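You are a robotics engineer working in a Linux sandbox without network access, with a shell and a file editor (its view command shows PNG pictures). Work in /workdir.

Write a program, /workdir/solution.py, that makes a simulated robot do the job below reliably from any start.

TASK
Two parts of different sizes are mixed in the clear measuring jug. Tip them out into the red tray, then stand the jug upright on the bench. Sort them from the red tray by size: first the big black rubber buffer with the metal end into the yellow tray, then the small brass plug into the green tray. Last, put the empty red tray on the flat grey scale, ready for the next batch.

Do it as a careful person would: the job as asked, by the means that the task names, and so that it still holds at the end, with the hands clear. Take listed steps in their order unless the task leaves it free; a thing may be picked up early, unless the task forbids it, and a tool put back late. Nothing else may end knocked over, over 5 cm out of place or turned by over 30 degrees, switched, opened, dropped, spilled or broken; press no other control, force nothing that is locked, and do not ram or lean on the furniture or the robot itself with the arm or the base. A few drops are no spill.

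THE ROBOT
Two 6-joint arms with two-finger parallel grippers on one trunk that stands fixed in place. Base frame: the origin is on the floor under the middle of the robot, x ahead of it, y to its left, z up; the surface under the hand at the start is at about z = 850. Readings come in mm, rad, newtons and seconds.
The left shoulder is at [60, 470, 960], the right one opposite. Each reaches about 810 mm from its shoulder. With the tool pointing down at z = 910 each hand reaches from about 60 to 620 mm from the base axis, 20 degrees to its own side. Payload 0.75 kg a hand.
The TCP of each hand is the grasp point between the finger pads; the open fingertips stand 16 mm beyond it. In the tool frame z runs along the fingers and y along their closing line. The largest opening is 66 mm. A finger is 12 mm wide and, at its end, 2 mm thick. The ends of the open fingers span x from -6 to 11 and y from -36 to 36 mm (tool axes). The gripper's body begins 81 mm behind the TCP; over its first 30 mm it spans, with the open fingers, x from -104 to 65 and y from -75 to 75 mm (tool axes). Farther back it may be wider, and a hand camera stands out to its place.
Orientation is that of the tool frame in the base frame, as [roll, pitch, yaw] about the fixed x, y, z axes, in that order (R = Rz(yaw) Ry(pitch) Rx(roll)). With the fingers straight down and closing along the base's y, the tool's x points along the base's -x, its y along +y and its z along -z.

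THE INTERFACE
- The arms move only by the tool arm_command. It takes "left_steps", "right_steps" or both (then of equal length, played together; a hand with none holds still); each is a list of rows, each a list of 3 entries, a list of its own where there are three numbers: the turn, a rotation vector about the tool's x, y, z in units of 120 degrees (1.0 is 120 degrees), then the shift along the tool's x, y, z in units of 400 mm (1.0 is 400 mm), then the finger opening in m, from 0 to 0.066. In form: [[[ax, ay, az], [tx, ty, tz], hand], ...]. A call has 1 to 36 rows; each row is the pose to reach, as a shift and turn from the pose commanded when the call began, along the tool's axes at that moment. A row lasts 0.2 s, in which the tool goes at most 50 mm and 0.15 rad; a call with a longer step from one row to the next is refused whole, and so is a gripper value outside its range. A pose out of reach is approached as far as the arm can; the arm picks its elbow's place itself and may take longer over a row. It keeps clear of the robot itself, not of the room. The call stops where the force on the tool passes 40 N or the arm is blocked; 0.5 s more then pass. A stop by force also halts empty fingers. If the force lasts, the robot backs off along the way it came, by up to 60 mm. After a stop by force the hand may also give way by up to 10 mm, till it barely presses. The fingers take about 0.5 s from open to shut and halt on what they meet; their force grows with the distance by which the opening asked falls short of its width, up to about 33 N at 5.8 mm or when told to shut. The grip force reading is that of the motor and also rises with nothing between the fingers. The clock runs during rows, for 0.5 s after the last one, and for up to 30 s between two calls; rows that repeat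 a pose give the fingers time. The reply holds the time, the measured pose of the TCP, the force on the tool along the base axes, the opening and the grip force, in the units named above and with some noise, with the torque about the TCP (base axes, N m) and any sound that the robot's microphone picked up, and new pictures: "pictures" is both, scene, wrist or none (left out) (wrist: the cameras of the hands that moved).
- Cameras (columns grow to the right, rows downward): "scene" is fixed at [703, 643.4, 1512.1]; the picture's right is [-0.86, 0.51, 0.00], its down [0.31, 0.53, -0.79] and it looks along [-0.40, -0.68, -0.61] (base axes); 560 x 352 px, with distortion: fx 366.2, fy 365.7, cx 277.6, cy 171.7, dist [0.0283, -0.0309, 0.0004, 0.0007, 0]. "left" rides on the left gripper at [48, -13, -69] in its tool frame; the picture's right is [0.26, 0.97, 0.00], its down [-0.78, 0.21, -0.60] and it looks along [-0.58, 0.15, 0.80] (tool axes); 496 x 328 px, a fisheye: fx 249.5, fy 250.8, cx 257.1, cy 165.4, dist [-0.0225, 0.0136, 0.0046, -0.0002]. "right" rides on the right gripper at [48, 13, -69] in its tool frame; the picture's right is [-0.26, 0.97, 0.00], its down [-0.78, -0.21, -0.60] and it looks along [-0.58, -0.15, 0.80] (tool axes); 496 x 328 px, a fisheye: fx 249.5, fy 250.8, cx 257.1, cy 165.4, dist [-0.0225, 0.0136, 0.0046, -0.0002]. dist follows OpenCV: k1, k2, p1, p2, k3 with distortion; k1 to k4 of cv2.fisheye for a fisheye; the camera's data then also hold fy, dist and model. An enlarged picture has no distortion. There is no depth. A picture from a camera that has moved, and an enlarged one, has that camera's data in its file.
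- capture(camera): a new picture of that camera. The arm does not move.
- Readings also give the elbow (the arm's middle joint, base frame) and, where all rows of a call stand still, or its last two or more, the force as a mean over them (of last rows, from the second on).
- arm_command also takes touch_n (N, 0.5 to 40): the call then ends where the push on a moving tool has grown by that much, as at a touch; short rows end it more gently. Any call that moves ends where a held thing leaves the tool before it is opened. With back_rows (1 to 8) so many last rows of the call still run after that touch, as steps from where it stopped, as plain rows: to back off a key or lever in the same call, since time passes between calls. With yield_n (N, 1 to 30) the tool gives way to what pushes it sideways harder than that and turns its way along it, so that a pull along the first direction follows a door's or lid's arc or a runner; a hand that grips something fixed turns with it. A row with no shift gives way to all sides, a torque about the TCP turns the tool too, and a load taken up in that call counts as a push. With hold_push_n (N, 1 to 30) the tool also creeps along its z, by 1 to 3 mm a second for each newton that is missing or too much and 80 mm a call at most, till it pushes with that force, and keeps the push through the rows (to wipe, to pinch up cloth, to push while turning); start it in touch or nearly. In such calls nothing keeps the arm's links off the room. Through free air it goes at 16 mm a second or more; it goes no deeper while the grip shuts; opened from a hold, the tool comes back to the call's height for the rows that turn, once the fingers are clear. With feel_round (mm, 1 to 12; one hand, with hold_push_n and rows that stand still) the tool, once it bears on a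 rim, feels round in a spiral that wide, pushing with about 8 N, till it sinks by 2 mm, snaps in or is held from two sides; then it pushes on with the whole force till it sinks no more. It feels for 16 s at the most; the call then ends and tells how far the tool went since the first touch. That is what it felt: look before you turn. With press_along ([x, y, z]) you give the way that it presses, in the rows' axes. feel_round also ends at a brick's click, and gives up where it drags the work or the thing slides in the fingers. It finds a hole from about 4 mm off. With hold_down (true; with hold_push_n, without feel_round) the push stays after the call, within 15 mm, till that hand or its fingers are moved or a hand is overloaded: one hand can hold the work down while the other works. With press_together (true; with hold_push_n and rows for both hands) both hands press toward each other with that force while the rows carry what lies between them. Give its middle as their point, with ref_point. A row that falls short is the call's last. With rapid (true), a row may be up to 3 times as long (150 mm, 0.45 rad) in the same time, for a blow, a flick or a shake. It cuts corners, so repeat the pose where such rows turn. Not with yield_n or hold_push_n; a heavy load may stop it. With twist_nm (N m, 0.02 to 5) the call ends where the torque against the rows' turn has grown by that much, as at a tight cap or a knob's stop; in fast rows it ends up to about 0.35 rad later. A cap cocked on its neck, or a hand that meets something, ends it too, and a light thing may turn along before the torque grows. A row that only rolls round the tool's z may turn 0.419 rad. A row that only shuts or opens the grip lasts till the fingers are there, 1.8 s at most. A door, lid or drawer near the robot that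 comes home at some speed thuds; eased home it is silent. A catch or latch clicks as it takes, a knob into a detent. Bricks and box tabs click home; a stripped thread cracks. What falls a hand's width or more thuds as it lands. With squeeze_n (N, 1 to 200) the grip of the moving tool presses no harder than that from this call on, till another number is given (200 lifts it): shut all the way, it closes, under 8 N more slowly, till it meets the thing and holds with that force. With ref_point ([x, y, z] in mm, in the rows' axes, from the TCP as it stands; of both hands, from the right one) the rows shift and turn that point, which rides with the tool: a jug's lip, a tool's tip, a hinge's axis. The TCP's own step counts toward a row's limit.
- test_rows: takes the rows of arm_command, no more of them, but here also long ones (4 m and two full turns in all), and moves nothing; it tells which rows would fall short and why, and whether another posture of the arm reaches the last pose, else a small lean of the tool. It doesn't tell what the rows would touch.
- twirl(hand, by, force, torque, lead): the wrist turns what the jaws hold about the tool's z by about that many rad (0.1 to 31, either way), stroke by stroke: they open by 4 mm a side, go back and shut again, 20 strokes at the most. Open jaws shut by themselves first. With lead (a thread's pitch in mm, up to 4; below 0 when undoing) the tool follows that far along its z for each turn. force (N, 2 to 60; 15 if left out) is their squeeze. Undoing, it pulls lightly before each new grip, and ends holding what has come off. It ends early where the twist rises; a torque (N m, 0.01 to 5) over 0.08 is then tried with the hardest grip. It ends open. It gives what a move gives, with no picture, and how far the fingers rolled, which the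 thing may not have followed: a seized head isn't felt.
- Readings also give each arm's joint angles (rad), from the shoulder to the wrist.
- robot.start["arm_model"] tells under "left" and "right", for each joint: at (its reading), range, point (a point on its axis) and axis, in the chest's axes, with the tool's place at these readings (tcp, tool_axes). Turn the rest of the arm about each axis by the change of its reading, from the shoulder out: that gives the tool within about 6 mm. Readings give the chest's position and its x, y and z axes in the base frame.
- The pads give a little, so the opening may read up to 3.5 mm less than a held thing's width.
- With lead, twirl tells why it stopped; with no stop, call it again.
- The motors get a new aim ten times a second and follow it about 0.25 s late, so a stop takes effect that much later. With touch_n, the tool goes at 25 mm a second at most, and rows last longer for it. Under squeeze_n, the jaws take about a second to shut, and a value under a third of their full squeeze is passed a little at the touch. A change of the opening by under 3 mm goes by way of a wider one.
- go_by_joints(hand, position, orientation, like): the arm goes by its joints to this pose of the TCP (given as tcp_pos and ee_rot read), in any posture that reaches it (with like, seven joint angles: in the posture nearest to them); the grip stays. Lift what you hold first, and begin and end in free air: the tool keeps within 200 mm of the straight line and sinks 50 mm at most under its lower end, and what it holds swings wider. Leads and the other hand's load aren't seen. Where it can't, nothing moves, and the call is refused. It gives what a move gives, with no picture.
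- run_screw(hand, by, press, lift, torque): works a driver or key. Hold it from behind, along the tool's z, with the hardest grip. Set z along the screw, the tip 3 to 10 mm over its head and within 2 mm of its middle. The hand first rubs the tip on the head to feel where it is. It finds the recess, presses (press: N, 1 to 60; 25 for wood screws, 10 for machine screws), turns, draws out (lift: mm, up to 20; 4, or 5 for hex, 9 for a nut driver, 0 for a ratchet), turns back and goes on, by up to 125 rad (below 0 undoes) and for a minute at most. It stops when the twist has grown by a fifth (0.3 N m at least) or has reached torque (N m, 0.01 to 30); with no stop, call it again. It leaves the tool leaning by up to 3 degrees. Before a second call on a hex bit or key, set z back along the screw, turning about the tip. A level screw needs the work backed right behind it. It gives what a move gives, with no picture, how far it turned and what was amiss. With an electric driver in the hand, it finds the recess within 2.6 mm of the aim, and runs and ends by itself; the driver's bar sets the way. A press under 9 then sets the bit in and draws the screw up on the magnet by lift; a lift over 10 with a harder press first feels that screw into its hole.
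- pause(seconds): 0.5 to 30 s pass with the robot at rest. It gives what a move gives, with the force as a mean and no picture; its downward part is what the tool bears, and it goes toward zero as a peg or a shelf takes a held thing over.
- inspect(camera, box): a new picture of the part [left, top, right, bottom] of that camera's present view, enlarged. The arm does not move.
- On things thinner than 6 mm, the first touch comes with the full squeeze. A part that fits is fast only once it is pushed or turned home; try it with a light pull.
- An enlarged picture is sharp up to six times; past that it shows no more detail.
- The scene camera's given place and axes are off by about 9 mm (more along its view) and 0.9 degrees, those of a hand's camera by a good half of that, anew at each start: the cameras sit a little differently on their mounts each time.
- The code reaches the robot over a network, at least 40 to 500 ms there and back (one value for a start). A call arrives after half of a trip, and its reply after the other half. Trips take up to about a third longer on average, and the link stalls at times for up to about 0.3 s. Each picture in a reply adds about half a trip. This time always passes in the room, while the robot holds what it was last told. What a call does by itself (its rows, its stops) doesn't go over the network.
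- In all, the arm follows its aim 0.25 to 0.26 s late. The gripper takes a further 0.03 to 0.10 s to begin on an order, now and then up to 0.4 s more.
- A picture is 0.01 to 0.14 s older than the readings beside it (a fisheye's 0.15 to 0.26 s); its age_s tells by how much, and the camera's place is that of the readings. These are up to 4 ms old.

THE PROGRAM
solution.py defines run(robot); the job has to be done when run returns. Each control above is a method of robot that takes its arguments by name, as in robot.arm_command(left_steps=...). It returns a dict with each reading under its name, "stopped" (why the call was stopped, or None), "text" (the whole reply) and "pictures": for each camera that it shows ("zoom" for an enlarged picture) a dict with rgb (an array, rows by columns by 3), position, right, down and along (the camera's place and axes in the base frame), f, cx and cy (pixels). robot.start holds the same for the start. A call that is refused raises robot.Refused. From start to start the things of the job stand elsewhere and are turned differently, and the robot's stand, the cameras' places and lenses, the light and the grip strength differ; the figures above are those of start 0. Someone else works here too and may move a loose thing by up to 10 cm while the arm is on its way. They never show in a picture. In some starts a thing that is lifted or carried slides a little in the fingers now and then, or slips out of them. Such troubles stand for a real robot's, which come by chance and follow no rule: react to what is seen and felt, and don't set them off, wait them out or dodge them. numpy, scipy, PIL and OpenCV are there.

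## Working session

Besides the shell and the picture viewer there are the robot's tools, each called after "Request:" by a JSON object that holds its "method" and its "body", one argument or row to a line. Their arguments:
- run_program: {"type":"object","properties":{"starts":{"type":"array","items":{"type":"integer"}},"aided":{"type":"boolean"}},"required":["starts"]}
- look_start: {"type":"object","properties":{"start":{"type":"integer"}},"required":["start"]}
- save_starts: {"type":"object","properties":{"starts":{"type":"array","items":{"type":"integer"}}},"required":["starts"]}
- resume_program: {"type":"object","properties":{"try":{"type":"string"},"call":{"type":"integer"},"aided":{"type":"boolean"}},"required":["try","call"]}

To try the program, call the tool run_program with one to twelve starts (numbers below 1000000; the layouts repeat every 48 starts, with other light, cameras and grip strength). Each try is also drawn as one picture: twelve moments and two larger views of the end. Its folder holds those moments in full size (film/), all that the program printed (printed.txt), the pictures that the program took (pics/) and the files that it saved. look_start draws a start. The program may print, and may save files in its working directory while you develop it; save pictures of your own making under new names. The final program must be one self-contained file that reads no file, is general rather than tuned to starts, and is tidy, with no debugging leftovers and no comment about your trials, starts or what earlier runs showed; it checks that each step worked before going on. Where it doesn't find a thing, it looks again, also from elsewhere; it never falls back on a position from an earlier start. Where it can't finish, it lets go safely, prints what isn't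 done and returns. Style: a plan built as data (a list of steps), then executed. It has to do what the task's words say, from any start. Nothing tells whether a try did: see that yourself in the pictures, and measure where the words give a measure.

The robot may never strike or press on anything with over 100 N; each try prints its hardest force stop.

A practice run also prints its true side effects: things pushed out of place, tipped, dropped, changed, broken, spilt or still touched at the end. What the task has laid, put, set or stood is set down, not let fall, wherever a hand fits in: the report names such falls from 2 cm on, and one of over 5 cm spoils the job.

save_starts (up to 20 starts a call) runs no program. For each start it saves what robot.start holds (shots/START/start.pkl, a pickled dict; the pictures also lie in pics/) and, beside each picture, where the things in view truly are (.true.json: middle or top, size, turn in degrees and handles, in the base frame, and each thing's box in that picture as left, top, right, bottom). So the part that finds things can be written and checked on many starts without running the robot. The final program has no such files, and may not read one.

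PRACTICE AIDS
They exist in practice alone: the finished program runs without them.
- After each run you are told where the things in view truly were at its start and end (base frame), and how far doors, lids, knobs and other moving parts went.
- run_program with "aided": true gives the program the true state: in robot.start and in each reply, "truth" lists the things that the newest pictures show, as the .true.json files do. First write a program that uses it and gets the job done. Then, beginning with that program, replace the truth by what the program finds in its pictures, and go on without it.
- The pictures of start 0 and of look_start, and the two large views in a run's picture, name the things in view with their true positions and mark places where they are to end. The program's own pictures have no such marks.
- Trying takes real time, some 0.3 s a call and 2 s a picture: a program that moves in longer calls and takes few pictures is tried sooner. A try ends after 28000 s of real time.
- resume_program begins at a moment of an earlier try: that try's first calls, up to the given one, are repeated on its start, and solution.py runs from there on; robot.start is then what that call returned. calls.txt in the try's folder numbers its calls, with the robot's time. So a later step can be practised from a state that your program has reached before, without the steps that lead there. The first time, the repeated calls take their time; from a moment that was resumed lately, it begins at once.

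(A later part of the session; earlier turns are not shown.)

View /workdir/runs/040_start6022/film.png

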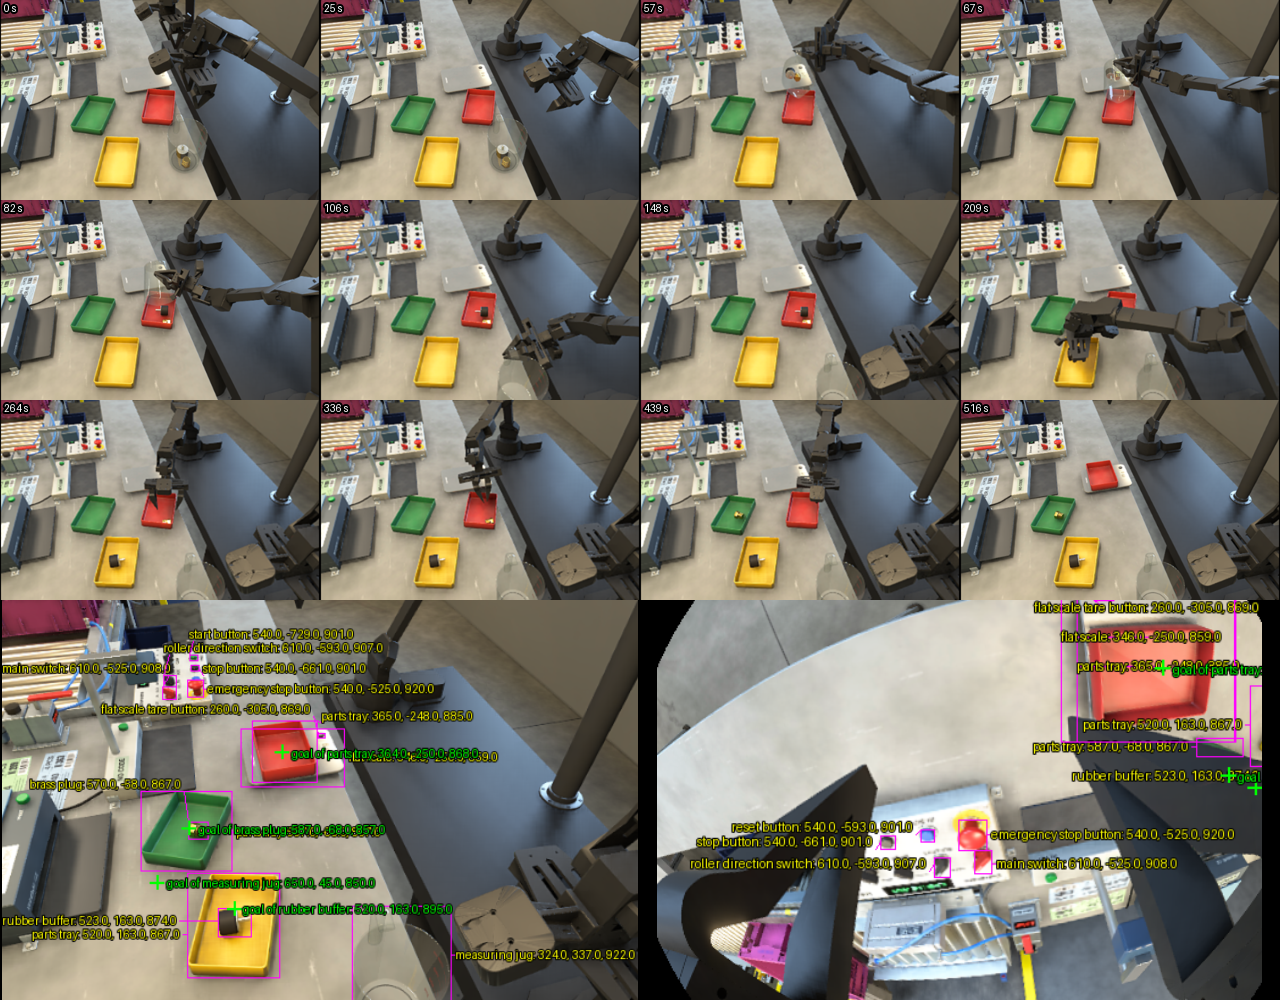

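View /workdir/runs/040_start6030/film.png

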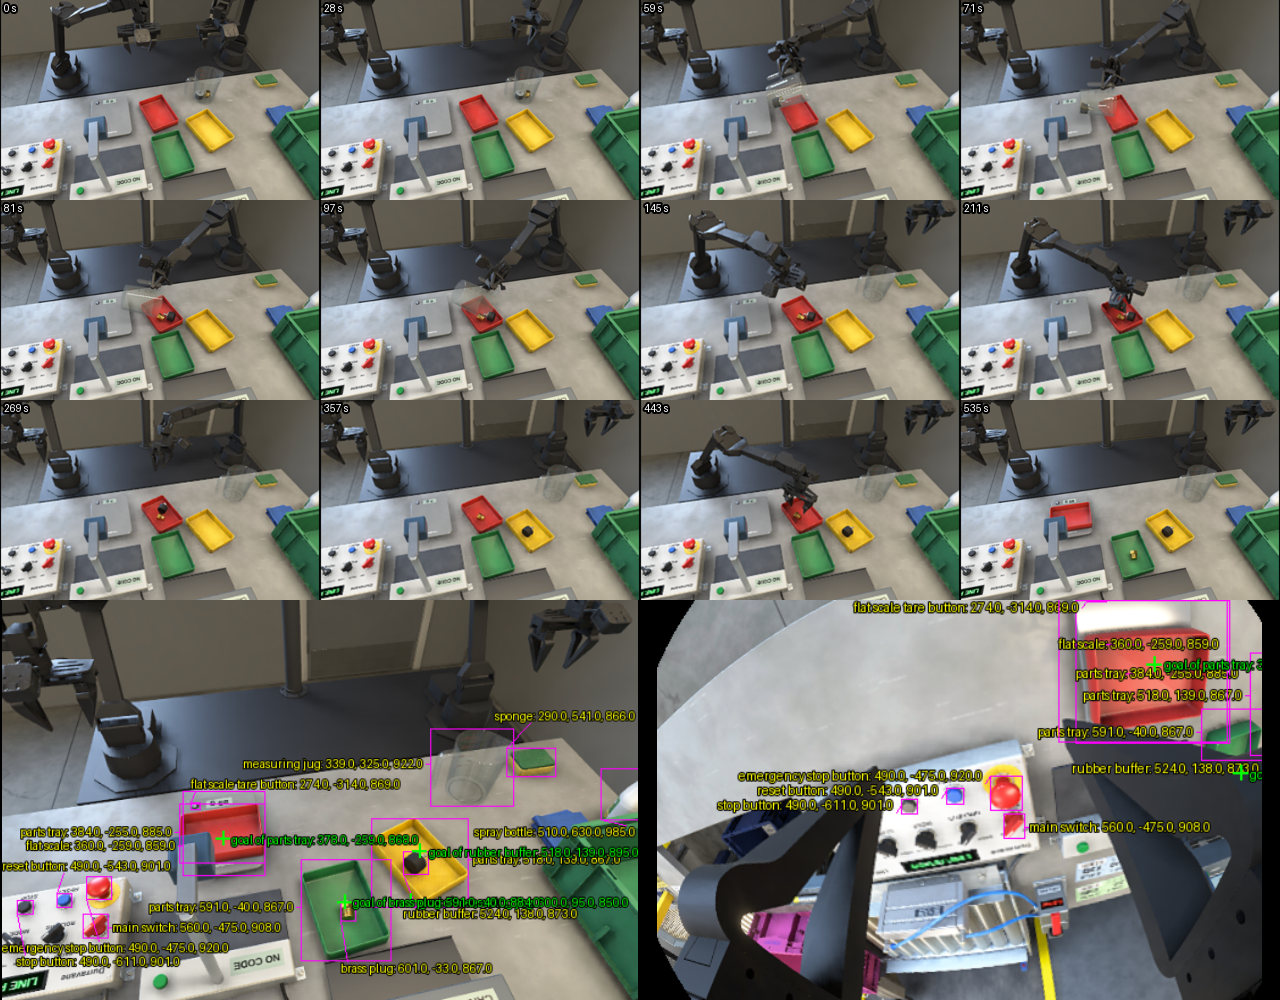

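Request:
{"method": "run_program", "body": {
  "starts": [6033,6034,6035,6037,6039,6040,6041,6043,6044,6045,6046,6047]
}}

```text
start 6033: the program ran to its end; ended at 374 s after 144 calls; force stops 0; side effects: none; picture: runs/041_start6033/film.png
truly, at the start (base frame, mm): measuring jug middle [355.0, 235.0, 922.0], turned -90.0 degrees; parts tray middle [301.0, 3.0, 867.0], turned 51.0 degrees; packing top top [600.0, 95.0, 850.0], turned -90.0 degrees; rubber buffer middle [355.0, 230.0, 879.0], turned -90.0 degrees; parts tray middle [564.0, 203.0, 867.0], turned 27.0 degrees; brass plug middle [355.0, 270.0, 869.0], turned -90.0 degrees; parts tray middle [514.0, -16.0, 867.0], turned 91.0 degrees; flat scale pan top [413.0, -200.0, 868.0], turned -90.0 degrees; flat scale tare button middle [309.0, -255.0, 869.0], slid to -0.0 (shut 0.0, open 2.0); flat scale middle [395.0, -200.0, 859.0], turned -90.0 degrees
truly, at the end (base frame, mm): measuring jug middle [372.0, 384.0, 922.0], turned -90.0 degrees; parts tray middle [413.0, -200.0, 885.0], turned -91.0 degrees; packing top top [600.0, 95.0, 850.0], turned -90.0 degrees; rubber buffer middle [563.0, 204.0, 874.0], turned 36.0 degrees; parts tray middle [564.0, 203.0, 867.0], turned 27.0 degrees; brass plug middle [520.0, -19.0, 867.0], turned -70.0 degrees; parts tray middle [514.0, -16.0, 867.0], turned 91.0 degrees; flat scale pan top [413.0, -200.0, 868.0], turned -90.0 degrees; emergency stop button middle [490.0, -475.0, 920.0], slid to 0.0 (shut 0.0, open 8.0); reset button middle [490.0, -543.0, 901.0], slid to -0.0 (shut 0.0, open 4.0); stop button middle [490.0, -611.0, 901.0], slid to -0.0 (shut 0.0, open 4.0); flat scale tare button middle [309.0, -255.0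, 869.0], slid to -0.0 (shut 0.0, open 2.0); main switch middle [560.0, -475.0, 908.0], turned to 90.0 degrees (shut 0.0, open 90.0); microfibre cloth middle [515.0, 494.0, 862.0]; roller direction switch middle [560.0, -543.0, 907.0], turned to 90.0 degrees (shut 0.0, open 90.0); start button middle [490.0, -679.0, 901.0], slid to -0.0 (shut 0.0, open 4.0)
truly, parts that move: flat scale tare button slides from 0 (shut) to 2 (open) mm: -0 at the start, -0 to -0 on the way, -0 at the end; emergency stop button slides from 0 (shut) to 8 (open) mm: 0 at the start, 0 to 0 on the way, 0 at the end; reset button slides from 0 (shut) to 4 (open) mm: -0 at the start, -0 to -0 on the way, -0 at the end; stop button slides from 0 (shut) to 4 (open) mm: -0 at the start, -0 to -0 on the way, -0 at the end; main switch turns from 0 (shut) to 90 (open) degrees: 90 at the start, 90 to 90 on the way, 90 at the end; start button slides from 0 (shut) to 4 (open) mm: -0 at the start, -0 to -0 on the way, -0 at the end; speed dial turns from 0 (shut) to 90 (open) degrees: 45 at the start, 45 to 45 on the way, 45 at the end; roller direction switch turns from 0 (shut) to 90 (open) degrees: 90 at the start, 90 to 90 on the way, 90 at the end
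Done.

start 6034: the program ran to its end; ended at 343 s after 140 calls; force stops 0; side effects: none; picture: runs/041_start6034/film.png
truly, at the start (base frame, mm): measuring jug middle [318.0, 285.0, 922.0], turned -90.0 degrees; parts tray middle [315.0, 24.0, 867.0], turned -6.0 degrees; packing top top [650.0, 145.0, 850.0], turned -90.0 degrees; rubber buffer middle [318.0, 280.0, 879.0], turned -90.0 degrees; parts tray middle [496.0, 218.0, 867.0], turned 50.0 degrees; brass plug middle [318.0, 320.0, 869.0], turned -90.0 degrees; parts tray middle [520.0, 29.0, 867.0], turned -6.0 degrees; flat scale pan top [376.0, -150.0, 868.0], turned -90.0 degrees; emergency stop button middle [540.0, -425.0, 920.0], slid to 0.0 (shut 0.0, open 8.0); reset button middle [540.0, -493.0, 901.0], slid to -0.0 (shut 0.0, open 4.0); stop button middle [540.0, -561.0, 901.0], slid to -0.0 (shut 0.0, open 4.0); start button middle [540.0, -629.0, 901.0], slid to -0.0 (shut 0.0, open 4.0); flat scale tare button middle [272.0, -205.0, 869.0], slid to -0.0 (shut 0.0, open 2.0); roller direction switch middle [610.0, -493.0, 907.0], turned to 90.0 degrees (shut 0.0, open 90.0); main switch middle [610.0, -425.0, 908.0], turned to 90.0 degrees (shut 0.0, open 90.0); mode switch middle [610.0, -561.0, 907.0], turned to 0.0 degrees (shut 0.0, open 90.0)
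truly, at the end (base frame, mm): measuring jug middle [356.0, 436.0, 922.0], turned -92.0 degrees; parts tray middle [378.0, -148.0, 885.0], turned -90.0 degrees; packing top top [650.0, 145.0, 850.0], turned -90.0 degrees; rubber buffer middle [498.0, 219.0, 874.0], turned 0.0 degrees; parts tray middle [496.0, 218.0, 867.0], turned 50.0 degrees; brass plug middle [527.0, 21.0, 867.0], turned 109.0 degrees; parts tray middle [520.0, 29.0, 867.0], turned -6.0 degrees; flat scale pan top [376.0, -150.0, 868.0], turned -90.0 degrees; sponge middle [288.0, 650.0, 866.0]; emergency stop button middle [540.0, -425.0, 920.0], slid to 0.0 (shut 0.0, open 8.0); reset button middle [540.0, -493.0, 901.0], slid to -0.0 (shut 0.0, open 4.0); stop button middle [540.0, -561.0, 901.0], slid to -0.0 (shut 0.0, open 4.0); flat scale tare button middle [272.0, -205.0, 869.0], slid to -0.0 (shut 0.0, open 2.0); start button middle [540.0, -629.0, 901.0], slid to -0.0 (shut 0.0, open 4.0); roller direction switch middle [610.0, -493.0, 907.0], turned to 90.0 degrees (shut 0.0, open 90.0); main switch middle [610.0, -425.0, 908.0], turned to 90.0 degrees (shut 0.0, open 90.0)
truly, parts that move: emergency stop button slides from 0 (shut) to 8 (open) mm: 0 at the start, 0 to 0 on the way, 0 at the end; reset button slides from 0 (shut) to 4 (open) mm: -0 at the start, -0 to -0 on the way, -0 at the end; stop button slides from 0 (shut) to 4 (open) mm: -0 at the start, -0 to -0 on the way, -0 at the end; start button slides from 0 (shut) to 4 (open) mm: -0 at the start, -0 to -0 on the way, -0 at the end; flat scale tare button slides from 0 (shut) to 2 (open) mm: -0 at the start, -0 to -0 on the way, -0 at the end; roller direction switch turns from 0 (shut) to 90 (open) degrees: 90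 at the start, 90 to 90 on the way, 90 at the end; main switch turns from 0 (shut) to 90 (open) degrees: 90 at the start, 90 to 90 on the way, 90 at the end; mode switch turns from 0 (shut) to 90 (open) degrees: 0 at the start, 0 to 0 on the way, 0 at the end
Done.

start 6035: the program ran to its end; ended at 344 s after 138 calls; force stops 0; side effects: none; picture: runs/041_start6035/film.png
truly, at the start (base frame, mm): measuring jug middle [334.0, 235.0, 922.0], turned -90.0 degrees; parts tray middle [386.0, -30.0, 867.0], turned -179.0 degrees; packing top top [650.0, 95.0, 850.0], turned -90.0 degrees; rubber buffer middle [334.0, 230.0, 879.0], turned -90.0 degrees; parts tray middle [522.0, 199.0, 867.0], turned 144.0 degrees; brass plug middle [334.0, 270.0, 869.0], turned -90.0 degrees; parts tray middle [544.0, 0.0, 867.0], turned -90.0 degrees; flat scale pan top [392.0, -200.0, 868.0], turned -90.0 degrees; emergency stop button middle [540.0, -475.0, 920.0], slid to 0.0 (shut 0.0, open 8.0); reset button middle [540.0, -543.0, 901.0], slid to -0.0 (shut 0.0, open 4.0); flat scale tare button middle [288.0, -255.0, 869.0], slid to -0.0 (shut 0.0, open 2.0); stop button middle [540.0, -611.0, 901.0], slid to -0.0 (shut 0.0, open 4.0); main switch middle [610.0, -475.0, 908.0], turned to 90.0 degrees (shut 0.0, open 90.0); roller direction switch middle [610.0, -543.0, 907.0], turned to 90.0 degrees (shut 0.0, open 90.0); flat scale middle [374.0, -200.0, 859.0], turned -90.0 degrees; mode switch middle [610.0, -611.0, 907.0], turned to 0.0 degrees (shut 0.0, open 90.0)
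truly, at the end (base frame, mm): measuring jug middle [347.0, 387.0, 922.0], turned -92.0 degrees; parts tray middle [394.0, -198.0, 885.0], turned 91.0 degrees; packing top top [650.0, 95.0, 850.0], turned -90.0 degrees; rubber buffer middle [521.0, 200.0, 874.0], turned -150.0 degrees; parts tray middle [522.0, 199.0, 867.0], turned 144.0 degrees; brass plug middle [538.0, 14.0, 867.0], turned -80.0 degrees; parts tray middle [544.0, 0.0, 867.0], turned -90.0 degrees; flat scale pan top [392.0, -200.0, 868.0], turned -90.0 degrees; emergency stop button middle [540.0, -475.0, 920.0], slid to 0.0 (shut 0.0, open 8.0); flat scale tare button middle [288.0, -255.0, 869.0], slid to -0.0 (shut 0.0, open 2.0); reset button middle [540.0, -543.0, 901.0], slid to -0.0 (shut 0.0, open 4.0); stop button middle [540.0, -611.0, 901.0], slid to -0.0 (shut 0.0, open 4.0); flat scale middle [374.0, -200.0, 859.0], turned -90.0 degrees; main switch middle [610.0, -475.0, 908.0], turned to 90.0 degrees (shut 0.0, open 90.0); roller direction switch middle [610.0, -543.0, 907.0], turned to 90.0 degrees (shut 0.0, open 90.0); microfibre cloth middle [565.0, 494.0, 862.0]
truly, parts that move: emergency stop button slides from 0 (shut) to 8 (open) mm: 0 at the start, 0 to 0 on the way, 0 at the end; reset button slides from 0 (shut) to 4 (open) mm: -0 at the start, -0 to -0 on the way, -0 at the end; flat scale tare button slides from 0 (shut) to 2 (open) mm: -0 at the start, -0 to -0 on the way, -0 at the end; stop button slides from 0 (shut) to 4 (open) mm: -0 at the start, -0 to -0 on the way, -0 at the end; main switch turns from 0 (shut) to 90 (open) degrees: 90 at the start, 90 to 90 on the way, 90 at the end; roller direction switch turns from 0 (shut) to 90 (open) degrees: 90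 at the start, 90 to 90 on the way, 90 at the end; mode switch turns from 0 (shut) to 90 (open) degrees: 0 at the start, 0 to 0 on the way, 0 at the end; start button slides from 0 (shut) to 4 (open) mm: -0 at the start, -0 to -0 on the way, -0 at the end
Done.

start 6037: the program ran to its end; ended at 339 s after 138 calls; force stops 0; side effects: none; picture: runs/041_start6037/film.png
truly, at the start (base frame, mm): measuring jug middle [320.0, 142.0, 922.0], turned -90.0 degrees; parts tray middle [354.0, -93.0, 867.0], turned -136.0 degrees; packing top top [600.0, 45.0, 850.0], turned -90.0 degrees; rubber buffer middle [320.0, 137.0, 879.0], turned -90.0 degrees; parts tray middle [508.0, 112.0, 867.0], turned 6.0 degrees; brass plug middle [320.0, 177.0, 869.0], turned -90.0 degrees; parts tray middle [609.0, -82.0, 867.0], turned 103.0 degrees; flat scale pan top [378.0, -293.0, 868.0], turned -90.0 degrees; flat scale middle [360.0, -293.0, 859.0], turned -90.0 degrees; flat scale tare button middle [274.0, -348.0, 869.0], slid to -0.0 (shut 0.0, open 2.0)
truly, at the end (base frame, mm): measuring jug middle [338.0, 293.0, 922.0], turned -92.0 degrees; parts tray middle [379.0, -292.0, 885.0], turned -90.0 degrees; packing top top [600.0, 45.0, 850.0], turned -90.0 degrees; rubber buffer middle [522.0, 87.0, 874.0], turned -106.0 degrees; parts tray middle [508.0, 112.0, 867.0], turned 6.0 degrees; brass plug middle [606.0, -80.0, 867.0], turned -178.0 degrees; parts tray middle [609.0, -82.0, 867.0], turned 103.0 degrees; flat scale pan top [378.0, -293.0, 868.0], turned -90.0 degrees; flat scale tare button middle [274.0, -348.0, 869.0], slid to -0.0 (shut 0.0, open 2.0); emergency stop button middle [490.0, -525.0, 920.0], slid to 0.0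 (shut 0.0, open 8.0); flat scale middle [360.0, -293.0, 859.0], turned -90.0 degrees; reset button middle [490.0, -593.0, 901.0], slid to -0.0 (shut 0.0, open 4.0); main switch middle [560.0, -525.0, 908.0], turned to 90.0 degrees (shut 0.0, open 90.0); stop button middle [490.0, -661.0, 901.0], slid to -0.0 (shut 0.0, open 4.0); roller direction switch middle [560.0, -593.0, 907.0], turned to 90.0 degrees (shut 0.0, open 90.0); start button middle [490.0, -729.0, 901.0], slid to -0.0 (shut 0.0, open 4.0)
truly, parts that move: flat scale tare button slides from 0 (shut) to 2 (open) mm: -0 at the start, -0 to -0 on the way, -0 at the end; emergency stop button slides from 0 (shut) to 8 (open) mm: 0 at the start, 0 to 0 on the way, 0 at the end; reset button slides from 0 (shut) to 4 (open) mm: -0 at the start, -0 to -0 on the way, -0 at the end; main switch turns from 0 (shut) to 90 (open) degrees: 90 at the start, 90 to 90 on the way, 90 at the end; stop button slides from 0 (shut) to 4 (open) mm: -0 at the start, -0 to -0 on the way, -0 at the end; start button slides from 0 (shut) to 4 (open) mm: -0 at the start, -0 to -0 on the way, -0 at the end; roller direction switch turns from 0 (shut) to 90 (open) degrees: 90 at the start, 90 to 90 on the way, 90 at the end; mode switch turns from 0 (shut) to 90 (open) degrees: 0 at the start, 0 to 0 on the way, 0 at the end
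Done.

start 6039: the program ran to its end; ended at 400 s after 139 calls; force stops 0; side effects: none; picture: runs/041_start6039/film.png
truly, at the start (base frame, mm): measuring jug middle [320.0, 189.0, 922.0], turned -90.0 degrees; parts tray middle [306.0, -50.0, 867.0], turned -86.0 degrees; packing top top [600.0, 95.0, 850.0], turned -90.0 degrees; rubber buffer middle [320.0, 184.0, 879.0], turned -90.0 degrees; parts tray middle [520.0, 153.0, 867.0], turned 99.0 degrees; brass plug middle [320.0, 224.0, 869.0], turned -90.0 degrees; parts tray middle [587.0, -61.0, 867.0], turned 12.0 degrees; flat scale pan top [378.0, -246.0, 868.0], turned -90.0 degrees; flat scale middle [360.0, -246.0, 859.0], turned -90.0 degrees; flat scale tare button middle [274.0, -301.0, 869.0], slid to -0.0 (shut 0.0, open 2.0)
truly, at the end (base frame, mm): measuring jug middle [328.0, 344.0, 922.0], turned -92.0 degrees; parts tray middle [380.0, -247.0, 885.0], turned -90.0 degrees; packing top top [600.0, 95.0, 850.0], turned -90.0 degrees; rubber buffer middle [525.0, 155.0, 874.0], turned -62.0 degrees; parts tray middle [520.0, 153.0, 867.0], turned 99.0 degrees; brass plug middle [561.0, -51.0, 867.0], turned 121.0 degrees; parts tray middle [587.0, -61.0, 867.0], turned 12.0 degrees; flat scale pan top [378.0, -246.0, 868.0], turned -90.0 degrees; emergency stop button middle [490.0, -475.0, 920.0], slid to 0.0 (shut 0.0, open 8.0); flat scale tare button middle [274.0, -301.0, 869.0], slid to -0.0 (shut 0.0, open 2.0); reset button middle [490.0, -543.0, 901.0], slid to -0.0 (shut 0.0, open 4.0); stop button middle [490.0, -611.0, 901.0], slid to -0.0 (shut 0.0, open 4.0); main switch middle [560.0, -475.0, 908.0], turned to 90.0 degrees (shut 0.0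, open 90.0); flat scale middle [360.0, -246.0, 859.0], turned -90.0 degrees; roller direction switch middle [560.0, -543.0, 907.0], turned to 90.0 degrees (shut 0.0, open 90.0); start button middle [490.0, -679.0, 901.0], slid to -0.0 (shut 0.0, open 4.0)
truly, parts that move: flat scale tare button slides from 0 (shut) to 2 (open) mm: -0 at the start, -0 to -0 on the way, -0 at the end; emergency stop button slides from 0 (shut) to 8 (open) mm: 0 at the start, 0 to 0 on the way, 0 at the end; reset button slides from 0 (shut) to 4 (open) mm: -0 at the start, -0 to -0 on the way, -0 at the end; stop button slides from 0 (shut) to 4 (open) mm: -0 at the start, -0 to -0 on the way, -0 at the end; main switch turns from 0 (shut) to 90 (open) degrees: 90 at the start, 90 to 90 on the way, 90 at the end; roller direction switch turns from 0 (shut) to 90 (open) degrees: 90 at the start, 90 to 90 on the way, 90 at the end; start button slides from 0 (shut) to 4 (open) mm: -0 at the start, -0 to -0 on the way, -0 at the end; print button slides from 0 (shut) to 4 (open) mm: -0 at the start, -0 to -0 on the way, -0 at the end
Done.

start 6040: the program ran to its end; ended at 373 s after 139 calls; force stops 0; side effects: none; picture: runs/041_start6040/film.png
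truly, at the start (base frame, mm): measuring jug middle [320.0, 281.0, 922.0], turned -90.0 degrees; parts tray middle [281.0, 33.0, 867.0], turned 3.0 degrees; packing top top [600.0, 95.0, 850.0], turned -90.0 degrees; rubber buffer middle [320.0, 276.0, 879.0], turned -90.0 degrees; parts tray middle [487.0, 226.0, 867.0], turned 9.0 degrees; brass plug middle [320.0, 316.0, 869.0], turned -90.0 degrees; parts tray middle [499.0, 46.0, 867.0], turned 10.0 degrees; flat scale pan top [378.0, -154.0, 868.0], turned -90.0 degrees; emergency stop button middle [490.0, -475.0, 920.0], slid to 0.0 (shut 0.0, open 8.0); reset button middle [490.0, -543.0, 901.0], slid to -0.0 (shut 0.0, open 4.0); stop button middle [490.0, -611.0, 901.0], slid to -0.0 (shut 0.0, open 4.0); main switch middle [560.0, -475.0, 908.0], turned to 90.0 degrees (shut 0.0, open 90.0); roller direction switch middle [560.0, -543.0, 907.0], turned to 90.0 degrees (shut 0.0, open 90.0); microfibre cloth middle [515.0, 494.0, 862.0]; start button middle [490.0, -679.0, 901.0], slid to -0.0 (shut 0.0, open 4.0); mode switch middle [560.0, -611.0, 907.0], turned to 0.0 degrees (shut 0.0, open 90.0)
truly, at the end (base frame, mm): measuring jug middle [333.0, 434.0, 922.0], turned -89.0 degrees; parts tray middle [375.0, -156.0, 885.0], turned -91.0 degrees; packing top top [600.0, 95.0, 850.0], turned -90.0 degrees; rubber buffer middle [487.0, 230.0, 874.0], turned 3.0 degrees; parts tray middle [487.0, 226.0, 867.0], turned 9.0 degrees; brass plug middle [505.0, 40.0, 867.0], turned 114.0 degrees; parts tray middle [499.0, 46.0, 867.0], turned 9.0 degrees; flat scale pan top [378.0, -154.0, 868.0], turned -90.0 degrees; emergency stop button middle [490.0, -475.0, 920.0], slid to 0.0 (shut 0.0,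 open 8.0); sponge middle [290.0, 646.0, 866.0]; reset button middle [490.0, -543.0, 901.0], slid to -0.0 (shut 0.0, open 4.0); stop button middle [490.0, -611.0, 901.0], slid to -0.0 (shut 0.0, open 4.0); main switch middle [560.0, -475.0, 908.0], turned to 90.0 degrees (shut 0.0, open 90.0); flat scale tare button middle [274.0, -209.0, 869.0], slid to -0.0 (shut 0.0, open 2.0); roller direction switch middle [560.0, -543.0, 907.0], turned to 90.0 degrees (shut 0.0, open 90.0); start button middle [490.0, -679.0, 901.0], slid to -0.0 (shut 0.0, open 4.0)
truly, parts that move: emergency stop button slides from 0 (shut) to 8 (open) mm: 0 at the start, 0 to 0 on the way, 0 at the end; reset button slides from 0 (shut) to 4 (open) mm: -0 at the start, -0 to -0 on the way, -0 at the end; stop button slides from 0 (shut) to 4 (open) mm: -0 at the start, -0 to -0 on the way, -0 at the end; main switch turns from 0 (shut) to 90 (open) degrees: 90 at the start, 90 to 90 on the way, 90 at the end; roller direction switch turns from 0 (shut) to 90 (open) degrees: 90 at the start, 90 to 90 on the way, 90 at the end; start button slides from 0 (shut) to 4 (open) mm: -0 at the start, -0 to -0 on the way, -0 at the end; mode switch turns from 0 (shut) to 90 (open) degrees: 0 at the start, 0 to 0 on the way, 0 at the end; flat scale tare button slides from 0 (shut) to 2 (open) mm: -0 at the start, -0 to -0 on the way, -0 at the end
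Done.

start 6041: the program ran to its end; ended at 410 s after 139 calls; force stops 0; side effects: none; picture: runs/041_start6041/film.png
truly, at the start (base frame, mm): measuring jug middle [363.0, 235.0, 922.0], turned -90.0 degrees; parts tray middle [355.0, -3.0, 867.0], turned -34.0 degrees; packing top top [600.0, 95.0, 850.0], turned -90.0 degrees; rubber buffer middle [363.0, 230.0, 879.0], turned -90.0 degrees; parts tray middle [565.0, 202.0, 867.0], turned 118.0 degrees; brass plug middle [363.0, 270.0, 869.0], turned -90.0 degrees; parts tray middle [581.0, -16.0, 867.0], turned 180.0 degrees; flat scale pan top [421.0, -200.0, 868.0], turned -90.0 degrees; flat scale tare button middle [317.0, -255.0, 869.0], slid to -0.0 (shut 0.0, open 2.0); flat scale middle [403.0, -200.0, 859.0], turned -90.0 degrees
truly, at the end (base frame, mm): measuring jug middle [379.0, 385.0, 922.0], turned -92.0 degrees; parts tray middle [422.0, -200.0, 885.0], turned -90.0 degrees; packing top top [600.0, 95.0, 850.0], turned -90.0 degrees; rubber buffer middle [577.0, 204.0, 873.0], turned 125.0 degrees; parts tray middle [565.0, 202.0, 867.0], turned 118.0 degrees; brass plug middle [570.0, 22.0, 867.0], turned 50.0 degrees; parts tray middle [581.0, -16.0, 867.0], turned 180.0 degrees; flat scale pan top [421.0, -200.0, 868.0], turned -90.0 degrees; emergency stop button middle [490.0, -475.0, 920.0], slid to 0.0 (shut 0.0, open 8.0); reset button middle [490.0, -543.0, 901.0], slid to -0.0 (shut 0.0, open 4.0); stop button middle [490.0, -611.0, 901.0], slid to -0.0 (shut 0.0, open 4.0); flat scale tare button middle [317.0, -255.0, 869.0], slid to -0.0 (shut 0.0, open 2.0); main switch middle [560.0, -475.0, 908.0], turned to 90.0 degrees (shut 0.0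, open 90.0); roller direction switch middle [560.0, -543.0, 907.0], turned to 90.0 degrees (shut 0.0, open 90.0); microfibre cloth middle [515.0, 494.0, 862.0]; start button middle [490.0, -679.0, 901.0], slid to -0.0 (shut 0.0, open 4.0)
truly, parts that move: flat scale tare button slides from 0 (shut) to 2 (open) mm: -0 at the start, -0 to -0 on the way, -0 at the end; emergency stop button slides from 0 (shut) to 8 (open) mm: 0 at the start, 0 to 0 on the way, 0 at the end; stop button slides from 0 (shut) to 4 (open) mm: -0 at the start, -0 to -0 on the way, -0 at the end; main switch turns from 0 (shut) to 90 (open) degrees: 90 at the start, 90 to 90 on the way, 90 at the end; roller direction switch turns from 0 (shut) to 90 (open) degrees: 90 at the start, 90 to 90 on the way, 90 at the end; start button slides from 0 (shut) to 4 (open) mm: -0 at the start, -0 to -0 on the way, -0 at the end; mode switch turns from 0 (shut) to 90 (open) degrees: 0 at the start, 0 to 0 on the way, 0 at the end; reset button slides from 0 (shut) to 4 (open) mm: -0 at the start, -0 to -0 on the way, -0 at the end
Done.

start 6043: the program ran to its end; ended at 440 s after 168 calls; force stops 0; side effects: none; picture: runs/041_start6043/film.png
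truly, at the start (base frame, mm): measuring jug middle [320.0, 192.0, 922.0], turned -90.0 degrees; parts tray middle [286.0, -40.0, 867.0], turned 77.0 degrees; packing top top [600.0, 95.0, 850.0], turned -90.0 degrees; rubber buffer middle [320.0, 187.0, 879.0], turned -90.0 degrees; parts tray middle [501.0, 168.0, 867.0], turned -50.0 degrees; brass plug middle [320.0, 227.0, 869.0], turned -90.0 degrees; parts tray middle [575.0, -43.0, 867.0], turned -23.0 degrees; flat scale pan top [378.0, -243.0, 868.0], turned -90.0 degrees; flat scale middle [360.0, -243.0, 859.0], turned -90.0 degrees; flat scale tare button middle [274.0, -298.0, 869.0], slid to -0.0 (shut 0.0, open 2.0)
truly, at the end (base frame, mm): measuring jug middle [336.0, 339.0, 922.0], turned -95.0 degrees; parts tray middle [379.0, -244.0, 885.0], turned 89.0 degrees; packing top top [600.0, 95.0, 850.0], turned -90.0 degrees; rubber buffer middle [522.0, 129.0, 879.0], turned -19.0 degrees; parts tray middle [501.0, 167.0, 867.0], turned -50.0 degrees; brass plug middle [580.0, -34.0, 867.0], turned -111.0 degrees; parts tray middle [575.0, -43.0, 867.0], turned -23.0 degrees; flat scale pan top [378.0, -243.0, 868.0], turned -90.0 degrees; emergency stop button middle [490.0, -475.0, 920.0], slid to 0.0 (shut 0.0, open 8.0); flat scale tare button middle [274.0, -298.0, 869.0], slid to -0.0 (shut 0.0, open 2.0); reset button middle [490.0, -543.0, 901.0], slid to -0.0 (shut 0.0, open 4.0); stop button middle [490.0, -611.0, 901.0], slid to -0.0 (shut 0.0, open 4.0); spray bottle middle [510.0, 630.0, 985.0], turned -70.0 degrees; main switch middle [560.0, -475.0, 908.0], turned to 90.0 degrees (shut 0.0, open 90.0); flat scale middle [360.0, -243.0, 859.0], turned -90.0 degrees; roller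 direction switch middle [560.0, -543.0, 907.0], turned to 90.0 degrees (shut 0.0, open 90.0)
truly, parts that move: flat scale tare button slides from 0 (shut) to 2 (open) mm: -0 at the start, -0 to -0 on the way, -0 at the end; emergency stop button slides from 0 (shut) to 8 (open) mm: 0 at the start, 0 to 0 on the way, 0 at the end; reset button slides from 0 (shut) to 4 (open) mm: -0 at the start, -0 to -0 on the way, -0 at the end; stop button slides from 0 (shut) to 4 (open) mm: -0 at the start, -0 to -0 on the way, -0 at the end; main switch turns from 0 (shut) to 90 (open) degrees: 90 at the start, 90 to 90 on the way, 90 at the end; start button slides from 0 (shut) to 4 (open) mm: -0 at the start, -0 to -0 on the way, -0 at the end; mode switch turns from 0 (shut) to 90 (open) degrees: 0 at the start, 0 to 0 on the way, 0 at the end; roller direction switch turns from 0 (shut) to 90 (open) degrees: 90 at the start, 90 to 90 on the way, 90 at the end
Could not put the buffer into the yellow tray: it slipped from the left hand.
Done.

start 6044: the program ran to its end; ended at 376 s after 138 calls; force stops 0; side effects: none; picture: runs/041_start6044/film.png
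truly, at the start (base frame, mm): measuring jug middle [320.0, 188.0, 922.0], turned -90.0 degrees; parts tray middle [340.0, -53.0, 867.0], turned 11.0 degrees; packing top top [600.0, 95.0, 850.0], turned -90.0 degrees; rubber buffer middle [320.0, 183.0, 879.0], turned -90.0 degrees; parts tray middle [508.0, 149.0, 867.0], turned 84.0 degrees; brass plug middle [320.0, 223.0, 869.0], turned -90.0 degrees; parts tray middle [553.0, -34.0, 867.0], turned -10.0 degrees; flat scale pan top [378.0, -247.0, 868.0], turned -90.0 degrees; flat scale middle [360.0, -247.0, 859.0], turned -90.0 degrees; flat scale tare button middle [274.0, -302.0, 869.0], slid to -0.0 (shut 0.0, open 2.0)
truly, at the end (base frame, mm): measuring jug middle [342.0, 337.0, 922.0], turned -89.0 degrees; parts tray middle [378.0, -248.0, 885.0], turned -90.0 degrees; packing top top [600.0, 95.0, 850.0], turned -90.0 degrees; rubber buffer middle [499.0, 146.0, 874.0], turned -5.0 degrees; parts tray middle [508.0, 149.0, 867.0], turned 84.0 degrees; brass plug middle [552.0, -40.0, 867.0], turned 60.0 degrees; parts tray middle [552.0, -35.0, 867.0], turned -10.0 degrees; flat scale pan top [378.0, -247.0, 868.0], turned -90.0 degrees; sponge middle [290.0, 553.0, 866.0]; emergency stop button middle [490.0, -475.0, 920.0], slid to 0.0 (shut 0.0, open 8.0); flat scale tare button middle [274.0, -302.0, 869.0], slid to -0.0 (shut 0.0, open 2.0); reset button middle [490.0, -543.0, 901.0], slid to -0.0 (shut 0.0, open 4.0); stop button middle [490.0, -611.0, 901.0], slid to -0.0 (shut 0.0, open 4.0); main switch middle [560.0, -475.0, 908.0], turned to 90.0 degrees (shut 0.0, open 90.0); flat scale middle [360.0, -247.0, 859.0], turned -90.0 degrees; roller direction switch middle [560.0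, -543.0, 907.0], turned to 90.0 degrees (shut 0.0, open 90.0)
truly, parts that move: flat scale tare button slides from 0 (shut) to 2 (open) mm: -0 at the start, -0 to -0 on the way, -0 at the end; emergency stop button slides from 0 (shut) to 8 (open) mm: 0 at the start, 0 to 0 on the way, 0 at the end; stop button slides from 0 (shut) to 4 (open) mm: -0 at the start, -0 to -0 on the way, -0 at the end; main switch turns from 0 (shut) to 90 (open) degrees: 90 at the start, 90 to 90 on the way, 90 at the end; roller direction switch turns from 0 (shut) to 90 (open) degrees: 90 at the start, 90 to 90 on the way, 90 at the end; start button slides from 0 (shut) to 4 (open) mm: -0 at the start, -0 to -0 on the way, -0 at the end; mode switch turns from 0 (shut) to 90 (open) degrees: 0 at the start, 0 to 0 on the way, 0 at the end; speed dial turns from 0 (shut) to 90 (open) degrees: 45 at the start, 45 to 45 on the way, 45 at the end
Done.

start 6045: the program ran to its end; ended at 381 s after 143 calls; force stops 0; side effects: none; picture: runs/041_start6045/film.png
truly, at the start (base frame, mm): measuring jug middle [401.0, 285.0, 922.0], turned -90.0 degrees; parts tray middle [378.0, 38.0, 867.0], turned -15.0 degrees; packing top top [650.0, 145.0, 850.0], turned -90.0 degrees; rubber buffer middle [401.0, 280.0, 879.0], turned -90.0 degrees; parts tray middle [603.0, 207.0, 867.0], turned -7.0 degrees; brass plug middle [401.0, 320.0, 869.0], turned -90.0 degrees; parts tray middle [591.0, 27.0, 867.0], turned 169.0 degrees; flat scale pan top [459.0, -150.0, 868.0], turned -90.0 degrees; flat scale tare button middle [355.0, -205.0, 869.0], slid to -0.0 (shut 0.0, open 2.0); flat scale middle [441.0, -150.0, 859.0], turned -90.0 degrees
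truly, at the end (base frame, mm): measuring jug middle [418.0, 438.0, 922.0], turned -90.0 degrees; parts tray middle [460.0, -151.0, 885.0], turned -91.0 degrees; packing top top [650.0, 145.0, 850.0], turned -90.0 degrees; rubber buffer middle [615.0, 191.0, 874.0], turned 28.0 degrees; parts tray middle [602.0, 205.0, 867.0], turned -7.0 degrees; brass plug middle [553.0, 31.0, 867.0], turned -115.0 degrees; parts tray middle [591.0, 27.0, 867.0], turned 169.0 degrees; flat scale pan top [459.0, -150.0, 868.0], turned -90.0 degrees; emergency stop button middle [540.0, -425.0, 920.0], slid to 0.0 (shut 0.0, open 8.0); reset button middle [540.0, -493.0, 901.0], slid to -0.0 (shut 0.0, open 4.0); stop button middle [540.0, -561.0, 901.0], slid to -0.0 (shut 0.0, open 4.0); flat scale tare button middle [355.0, -205.0, 869.0], slid to -0.0 (shut 0.0, open 2.0); start button middle [540.0, -629.0, 901.0], slid to -0.0 (shut 0.0, open 4.0); spray bottle middle [560.0, 680.0, 985.0], turned -70.0 degrees; roller direction switch middle [610.0, -493.0, 907.0], turned to 90.0 degrees (shut 0.0, open 90.0); main switch middle [610.0, -425.0, 908.0], turned to 90.0 degrees (shut 0.0, open 90.0)
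truly, parts that move: flat scale tare button slides from 0 (shut) to 2 (open) mm: -0 at the start, -0 to -0 on the way, -0 at the end; emergency stop button slides from 0 (shut) to 8 (open) mm: 0 at the start, 0 to 0 on the way, 0 at the end; reset button slides from 0 (shut) to 4 (open) mm: -0 at the start, -0 to -0 on the way, -0 at the end; stop button slides from 0 (shut) to 4 (open) mm: -0 at the start, -0 to -0 on the way, -0 at the end; start button slides from 0 (shut) to 4 (open) mm: -0 at the start, -0 to -0 on the way, -0 at the end; roller direction switch turns from 0 (shut) to 90 (open) degrees: 90 at the start, 90 to 90 on the way, 90 at the end; main switch turns from 0 (shut) to 90 (open) degrees: 90 at the start, 90 to 90 on the way, 90 at the end; mode switch turns from 0 (shut) to 90 (open) degrees: 0 at the start, 0 to 0 on the way, 0 at the end
Done.

start 6046: the program ran to its end; ended at 378 s after 140 calls; force stops 0; side effects: none; picture: runs/041_start6046/film.png
truly, at the start (base frame, mm): measuring jug middle [373.0, 235.0, 922.0], turned -90.0 degrees; parts tray middle [296.0, 15.0, 867.0], turned -53.0 degrees; packing top top [600.0, 95.0, 850.0], turned -90.0 degrees; rubber buffer middle [373.0, 230.0, 879.0], turned -90.0 degrees; parts tray middle [559.0, 201.0, 867.0], turned 94.0 degrees; brass plug middle [373.0, 270.0, 869.0], turned -90.0 degrees; parts tray middle [553.0, -31.0, 867.0], turned -177.0 degrees; flat scale pan top [431.0, -200.0, 868.0], turned -90.0 degrees; flat scale middle [413.0, -200.0, 859.0], turned -90.0 degrees; flat scale tare button middle [327.0, -255.0, 869.0], slid to -0.0 (shut 0.0, open 2.0); microfibre cloth middle [516.0, 494.0, 862.0]
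truly, at the end (base frame, mm): measuring jug middle [392.0, 389.0, 922.0], turned -94.0 degrees; parts tray middle [429.0, -199.0, 885.0], turned -90.0 degrees; packing top top [600.0, 95.0, 850.0], turned -90.0 degrees; rubber buffer middle [566.0, 194.0, 873.0], turned 179.0 degrees; parts tray middle [559.0, 201.0, 867.0], turned 94.0 degrees; brass plug middle [569.0, -46.0, 867.0], turned 95.0 degrees; parts tray middle [553.0, -31.0, 867.0], turned -177.0 degrees; flat scale pan top [431.0, -200.0, 868.0], turned -90.0 degrees; emergency stop button middle [490.0, -475.0, 920.0], slid to 0.0 (shut 0.0, open 8.0); sponge middle [343.0, 600.0, 866.0]; reset button middle [490.0, -543.0, 901.0], slid to -0.0 (shut 0.0, open 4.0); stop button middle [490.0, -611.0, 901.0], slid to -0.0 (shut 0.0, open 4.0); flat scale tare button middle [327.0, -255.0, 869.0], slid to -0.0 (shut 0.0, open 2.0); main switch middle [560.0, -475.0, 908.0], turned to 90.0 degrees (shut 0.0, open 90.0); microfibre cloth middle [516.0, 494.0, 862.0]; roller direction switch middle [560.0, -543.0, 907.0], turned to 90.0 degrees (shut 0.0, open 90.0)
truly, parts that move: flat scale tare button slides from 0 (shut) to 2 (open) mm: -0 at the start, -0 to -0 on the way, -0 at the end; emergency stop button slides from 0 (shut) to 8 (open) mm: 0 at the start, 0 to 0 on the way, 0 at the end; reset button slides from 0 (shut) to 4 (open) mm: -0 at the start, -0 to -0 on the way, -0 at the end; stop button slides from 0 (shut) to 4 (open) mm: -0 at the start, -0 to -0 on the way, -0 at the end; start button slides from 0 (shut) to 4 (open) mm: -0 at the start, -0 to -0 on the way, -0 at the end; mode switch turns from 0 (shut) to 90 (open) degrees: 0 at the start, 0 to 0 on the way, 0 at the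 end; speed dial turns from 0 (shut) to 90 (open) degrees: 45 at the start, 45 to 45 on the way, 45 at the end; main switch turns from 0 (shut) to 90 (open) degrees: 90 at the start, 90 to 90 on the way, 90 at the end
Done.

start 6047: the program ran to its end; ended at 354 s after 141 calls; force stops 0; side effects: none; picture: runs/041_start6047/film.png
truly, at the start (base frame, mm): measuring jug middle [320.0, 279.0, 922.0], turned -90.0 degrees; parts tray middle [270.0, 31.0, 867.0], turned -179.0 degrees; packing top top [600.0, 95.0, 850.0], turned -90.0 degrees; rubber buffer middle [320.0, 274.0, 879.0], turned -90.0 degrees; parts tray middle [548.0, 233.0, 867.0], turned 42.0 degrees; brass plug middle [320.0, 314.0, 869.0], turned -90.0 degrees; parts tray middle [508.0, 46.0, 867.0], turned 0.0 degrees; flat scale pan top [378.0, -156.0, 868.0], turned -90.0 degrees; emergency stop button middle [490.0, -475.0, 920.0], slid to 0.0 (shut 0.0, open 8.0); reset button middle [490.0, -543.0, 901.0], slid to -0.0 (shut 0.0, open 4.0); stop button middle [490.0, -611.0, 901.0], slid to -0.0 (shut 0.0, open 4.0); main switch middle [560.0, -475.0, 908.0], turned to 90.0 degrees (shut 0.0, open 90.0); roller direction switch middle [560.0, -543.0, 907.0], turned to 90.0 degrees (shut 0.0, open 90.0); start button middle [490.0, -679.0, 901.0], slid to -0.0 (shut 0.0, open 4.0); mode switch middle [560.0, -611.0, 907.0], turned to 0.0 degrees (shut 0.0, open 90.0); flat scale tare button middle [274.0, -211.0, 869.0], slid to -0.0 (shut 0.0, open 2.0)
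truly, at the end (base frame, mm): measuring jug middle [334.0, 399.0, 922.0], turned -90.0 degrees; parts tray middle [378.0, -157.0, 885.0], turned 90.0 degrees; packing top top [600.0, 95.0, 850.0], turned -90.0 degrees; rubber buffer middle [546.0, 231.0, 874.0], turned -26.0 degrees; parts tray middle [548.0, 233.0, 867.0], turned 42.0 degrees; brass plug middle [514.0, 43.0, 867.0], turned -5.0 degrees; parts tray middle [508.0, 46.0, 867.0], turned 0.0 degrees; flat scale pan top [378.0, -156.0, 868.0], turned -90.0 degrees; emergency stop button middle [490.0, -475.0, 920.0], slid to 0.0 (shut 0.0, open 8.0); reset button middle [490.0, -543.0, 901.0], slid to -0.0 (shut 0.0, open 4.0); spray bottle middle [510.0, 630.0, 985.0], turned -70.0 degrees; stop button middle [490.0, -611.0, 901.0], slid to -0.0 (shut 0.0, open 4.0); main switch middle [560.0, -475.0, 908.0], turned to 90.0 degrees (shut 0.0, open 90.0); roller direction switch middle [560.0, -543.0, 907.0], turned to 90.0 degrees (shut 0.0, open 90.0); flat scale tare button middle [274.0, -211.0, 869.0], slid to -0.0 (shut 0.0, open 2.0); microfibre cloth middle [515.0, 494.0, 862.0]
truly, parts that move: emergency stop button slides from 0 (shut) to 8 (open) mm: 0 at the start, 0 to 0 on the way, 0 at the end; reset button slides from 0 (shut) to 4 (open) mm: -0 at the start, -0 to -0 on the way, -0 at the end; stop button slides from 0 (shut) to 4 (open) mm: -0 at the start, -0 to -0 on the way, -0 at the end; main switch turns from 0 (shut) to 90 (open) degrees: 90 at the start, 90 to 90 on the way, 90 at the end; roller direction switch turns from 0 (shut) to 90 (open) degrees: 90 at the start, 90 to 90 on the way, 90 at the end; start button slides from 0 (shut) to 4 (open) mm: -0 at the start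, -0 to -0 on the way, -0 at the end; mode switch turns from 0 (shut) to 90 (open) degrees: 0 at the start, 0 to 0 on the way, 0 at the end; flat scale tare button slides from 0 (shut) to 2 (open) mm: -0 at the start, -0 to -0 on the way, -0 at the end
Done.
```

View /workdir/runs/041_start6043/film.png

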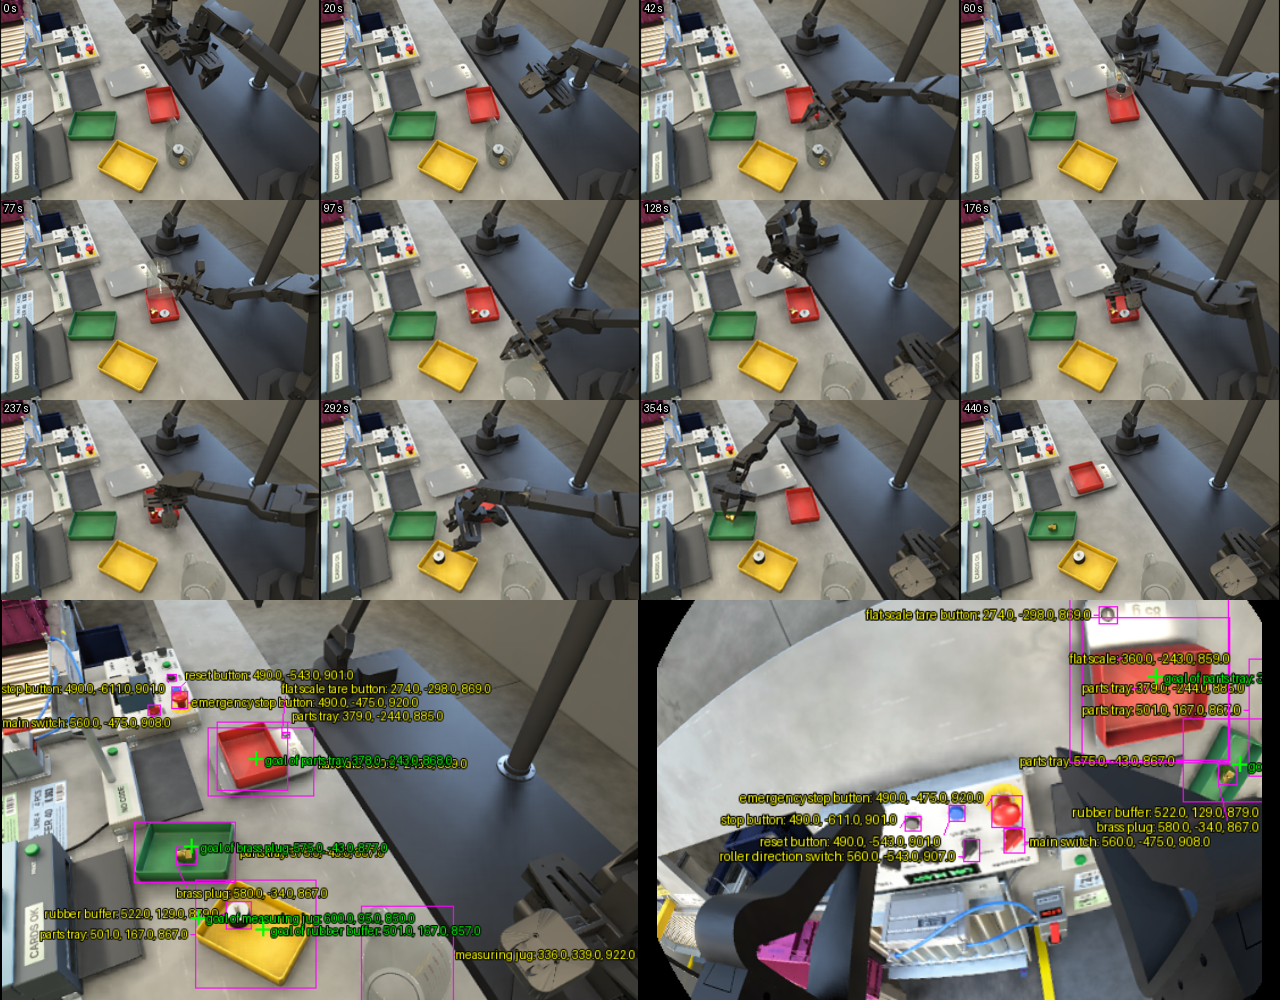

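```bash
cd /workdir && cmp solution.py final_036.py && echo final; n=0; for d in runs/036_* runs/039_* runs/040_* runs/041_*; do cmp -s $d/solution.py solution.py && n=$((n+1)); done; echo "tries with this file: $n"; echo "ended Done: $(for d in runs/036_* runs/039_* runs/040_* runs/041_*; do tail -n1 $d/printed.txt; echo; done | grep -c '^Done')"; grep -H "Could not" runs/036_*/printed.txt runs/039_*/printed.txt runs/040_*/printed.txt runs/041_*/printed.txt; echo "tries with slips: $(grep -l slipped runs/036_*/printed.txt runs/039_*/printed.txt runs/040_*/printed.txt runs/041_*/printed.txt | wc -l)"; grep -nE "open\(|pickle|truth|import " solution.py
```

```text
final
tries with this file: 48
ended Done: 48
runs/036_start5000/printed.txt:Could not put the plug into the green tray: the left arm met something.
runs/036_start5028/printed.txt:Could not put the red tray on the scale: the scale is no longer where it was.
runs/036_start5045/printed.txt:Could not put the buffer into the yellow tray: it slipped from the left hand.
runs/039_start6000/printed.txt:Could not put the red tray on the scale: it slipped from the right hand.
runs/039_start6002/printed.txt:Could not put the plug into the green tray: it slipped from the left hand.
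runs/039_start6004/printed.txt:Could not put the plug into the green tray: it slipped from the right hand.
runs/039_start6007/printed.txt:Could not put the plug into the green tray: it slipped from the right hand.
runs/040_start6017/printed.txt:Could not put the plug into the green tray: it slipped from the left hand.
runs/040_start6022/printed.txt:Could not put the plug into the green tray: the right fingers came down on something.
runs/040_start6022/printed.txt:Could not put the plug into the green tray: it slipped from the right hand.
runs/040_start6022/printed.txt:Could not put the red tray on the scale: it slipped from the right hand.
runs/040_start6022/printed.txt:Could not put the red tray on the scale: the red tray is no longer where it was.
runs/040_start6030/printed.txt:Could not put the plug into the green tray: it slipped from the right hand.
runs/041_start6043/printed.txt:Could not put the buffer into the yellow tray: it slipped from the left hand.
tries with slips: 9
7:import itertools
8:from collections import namedtuple
9:from functools import cached_property
11:import cv2
12:import numpy as np
13:from scipy.ndimage import binary_fill_holes, map_coordinates
14:from scipy.spatial import ConvexHull
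15:from scipy.spatial.transform import Rotation
```

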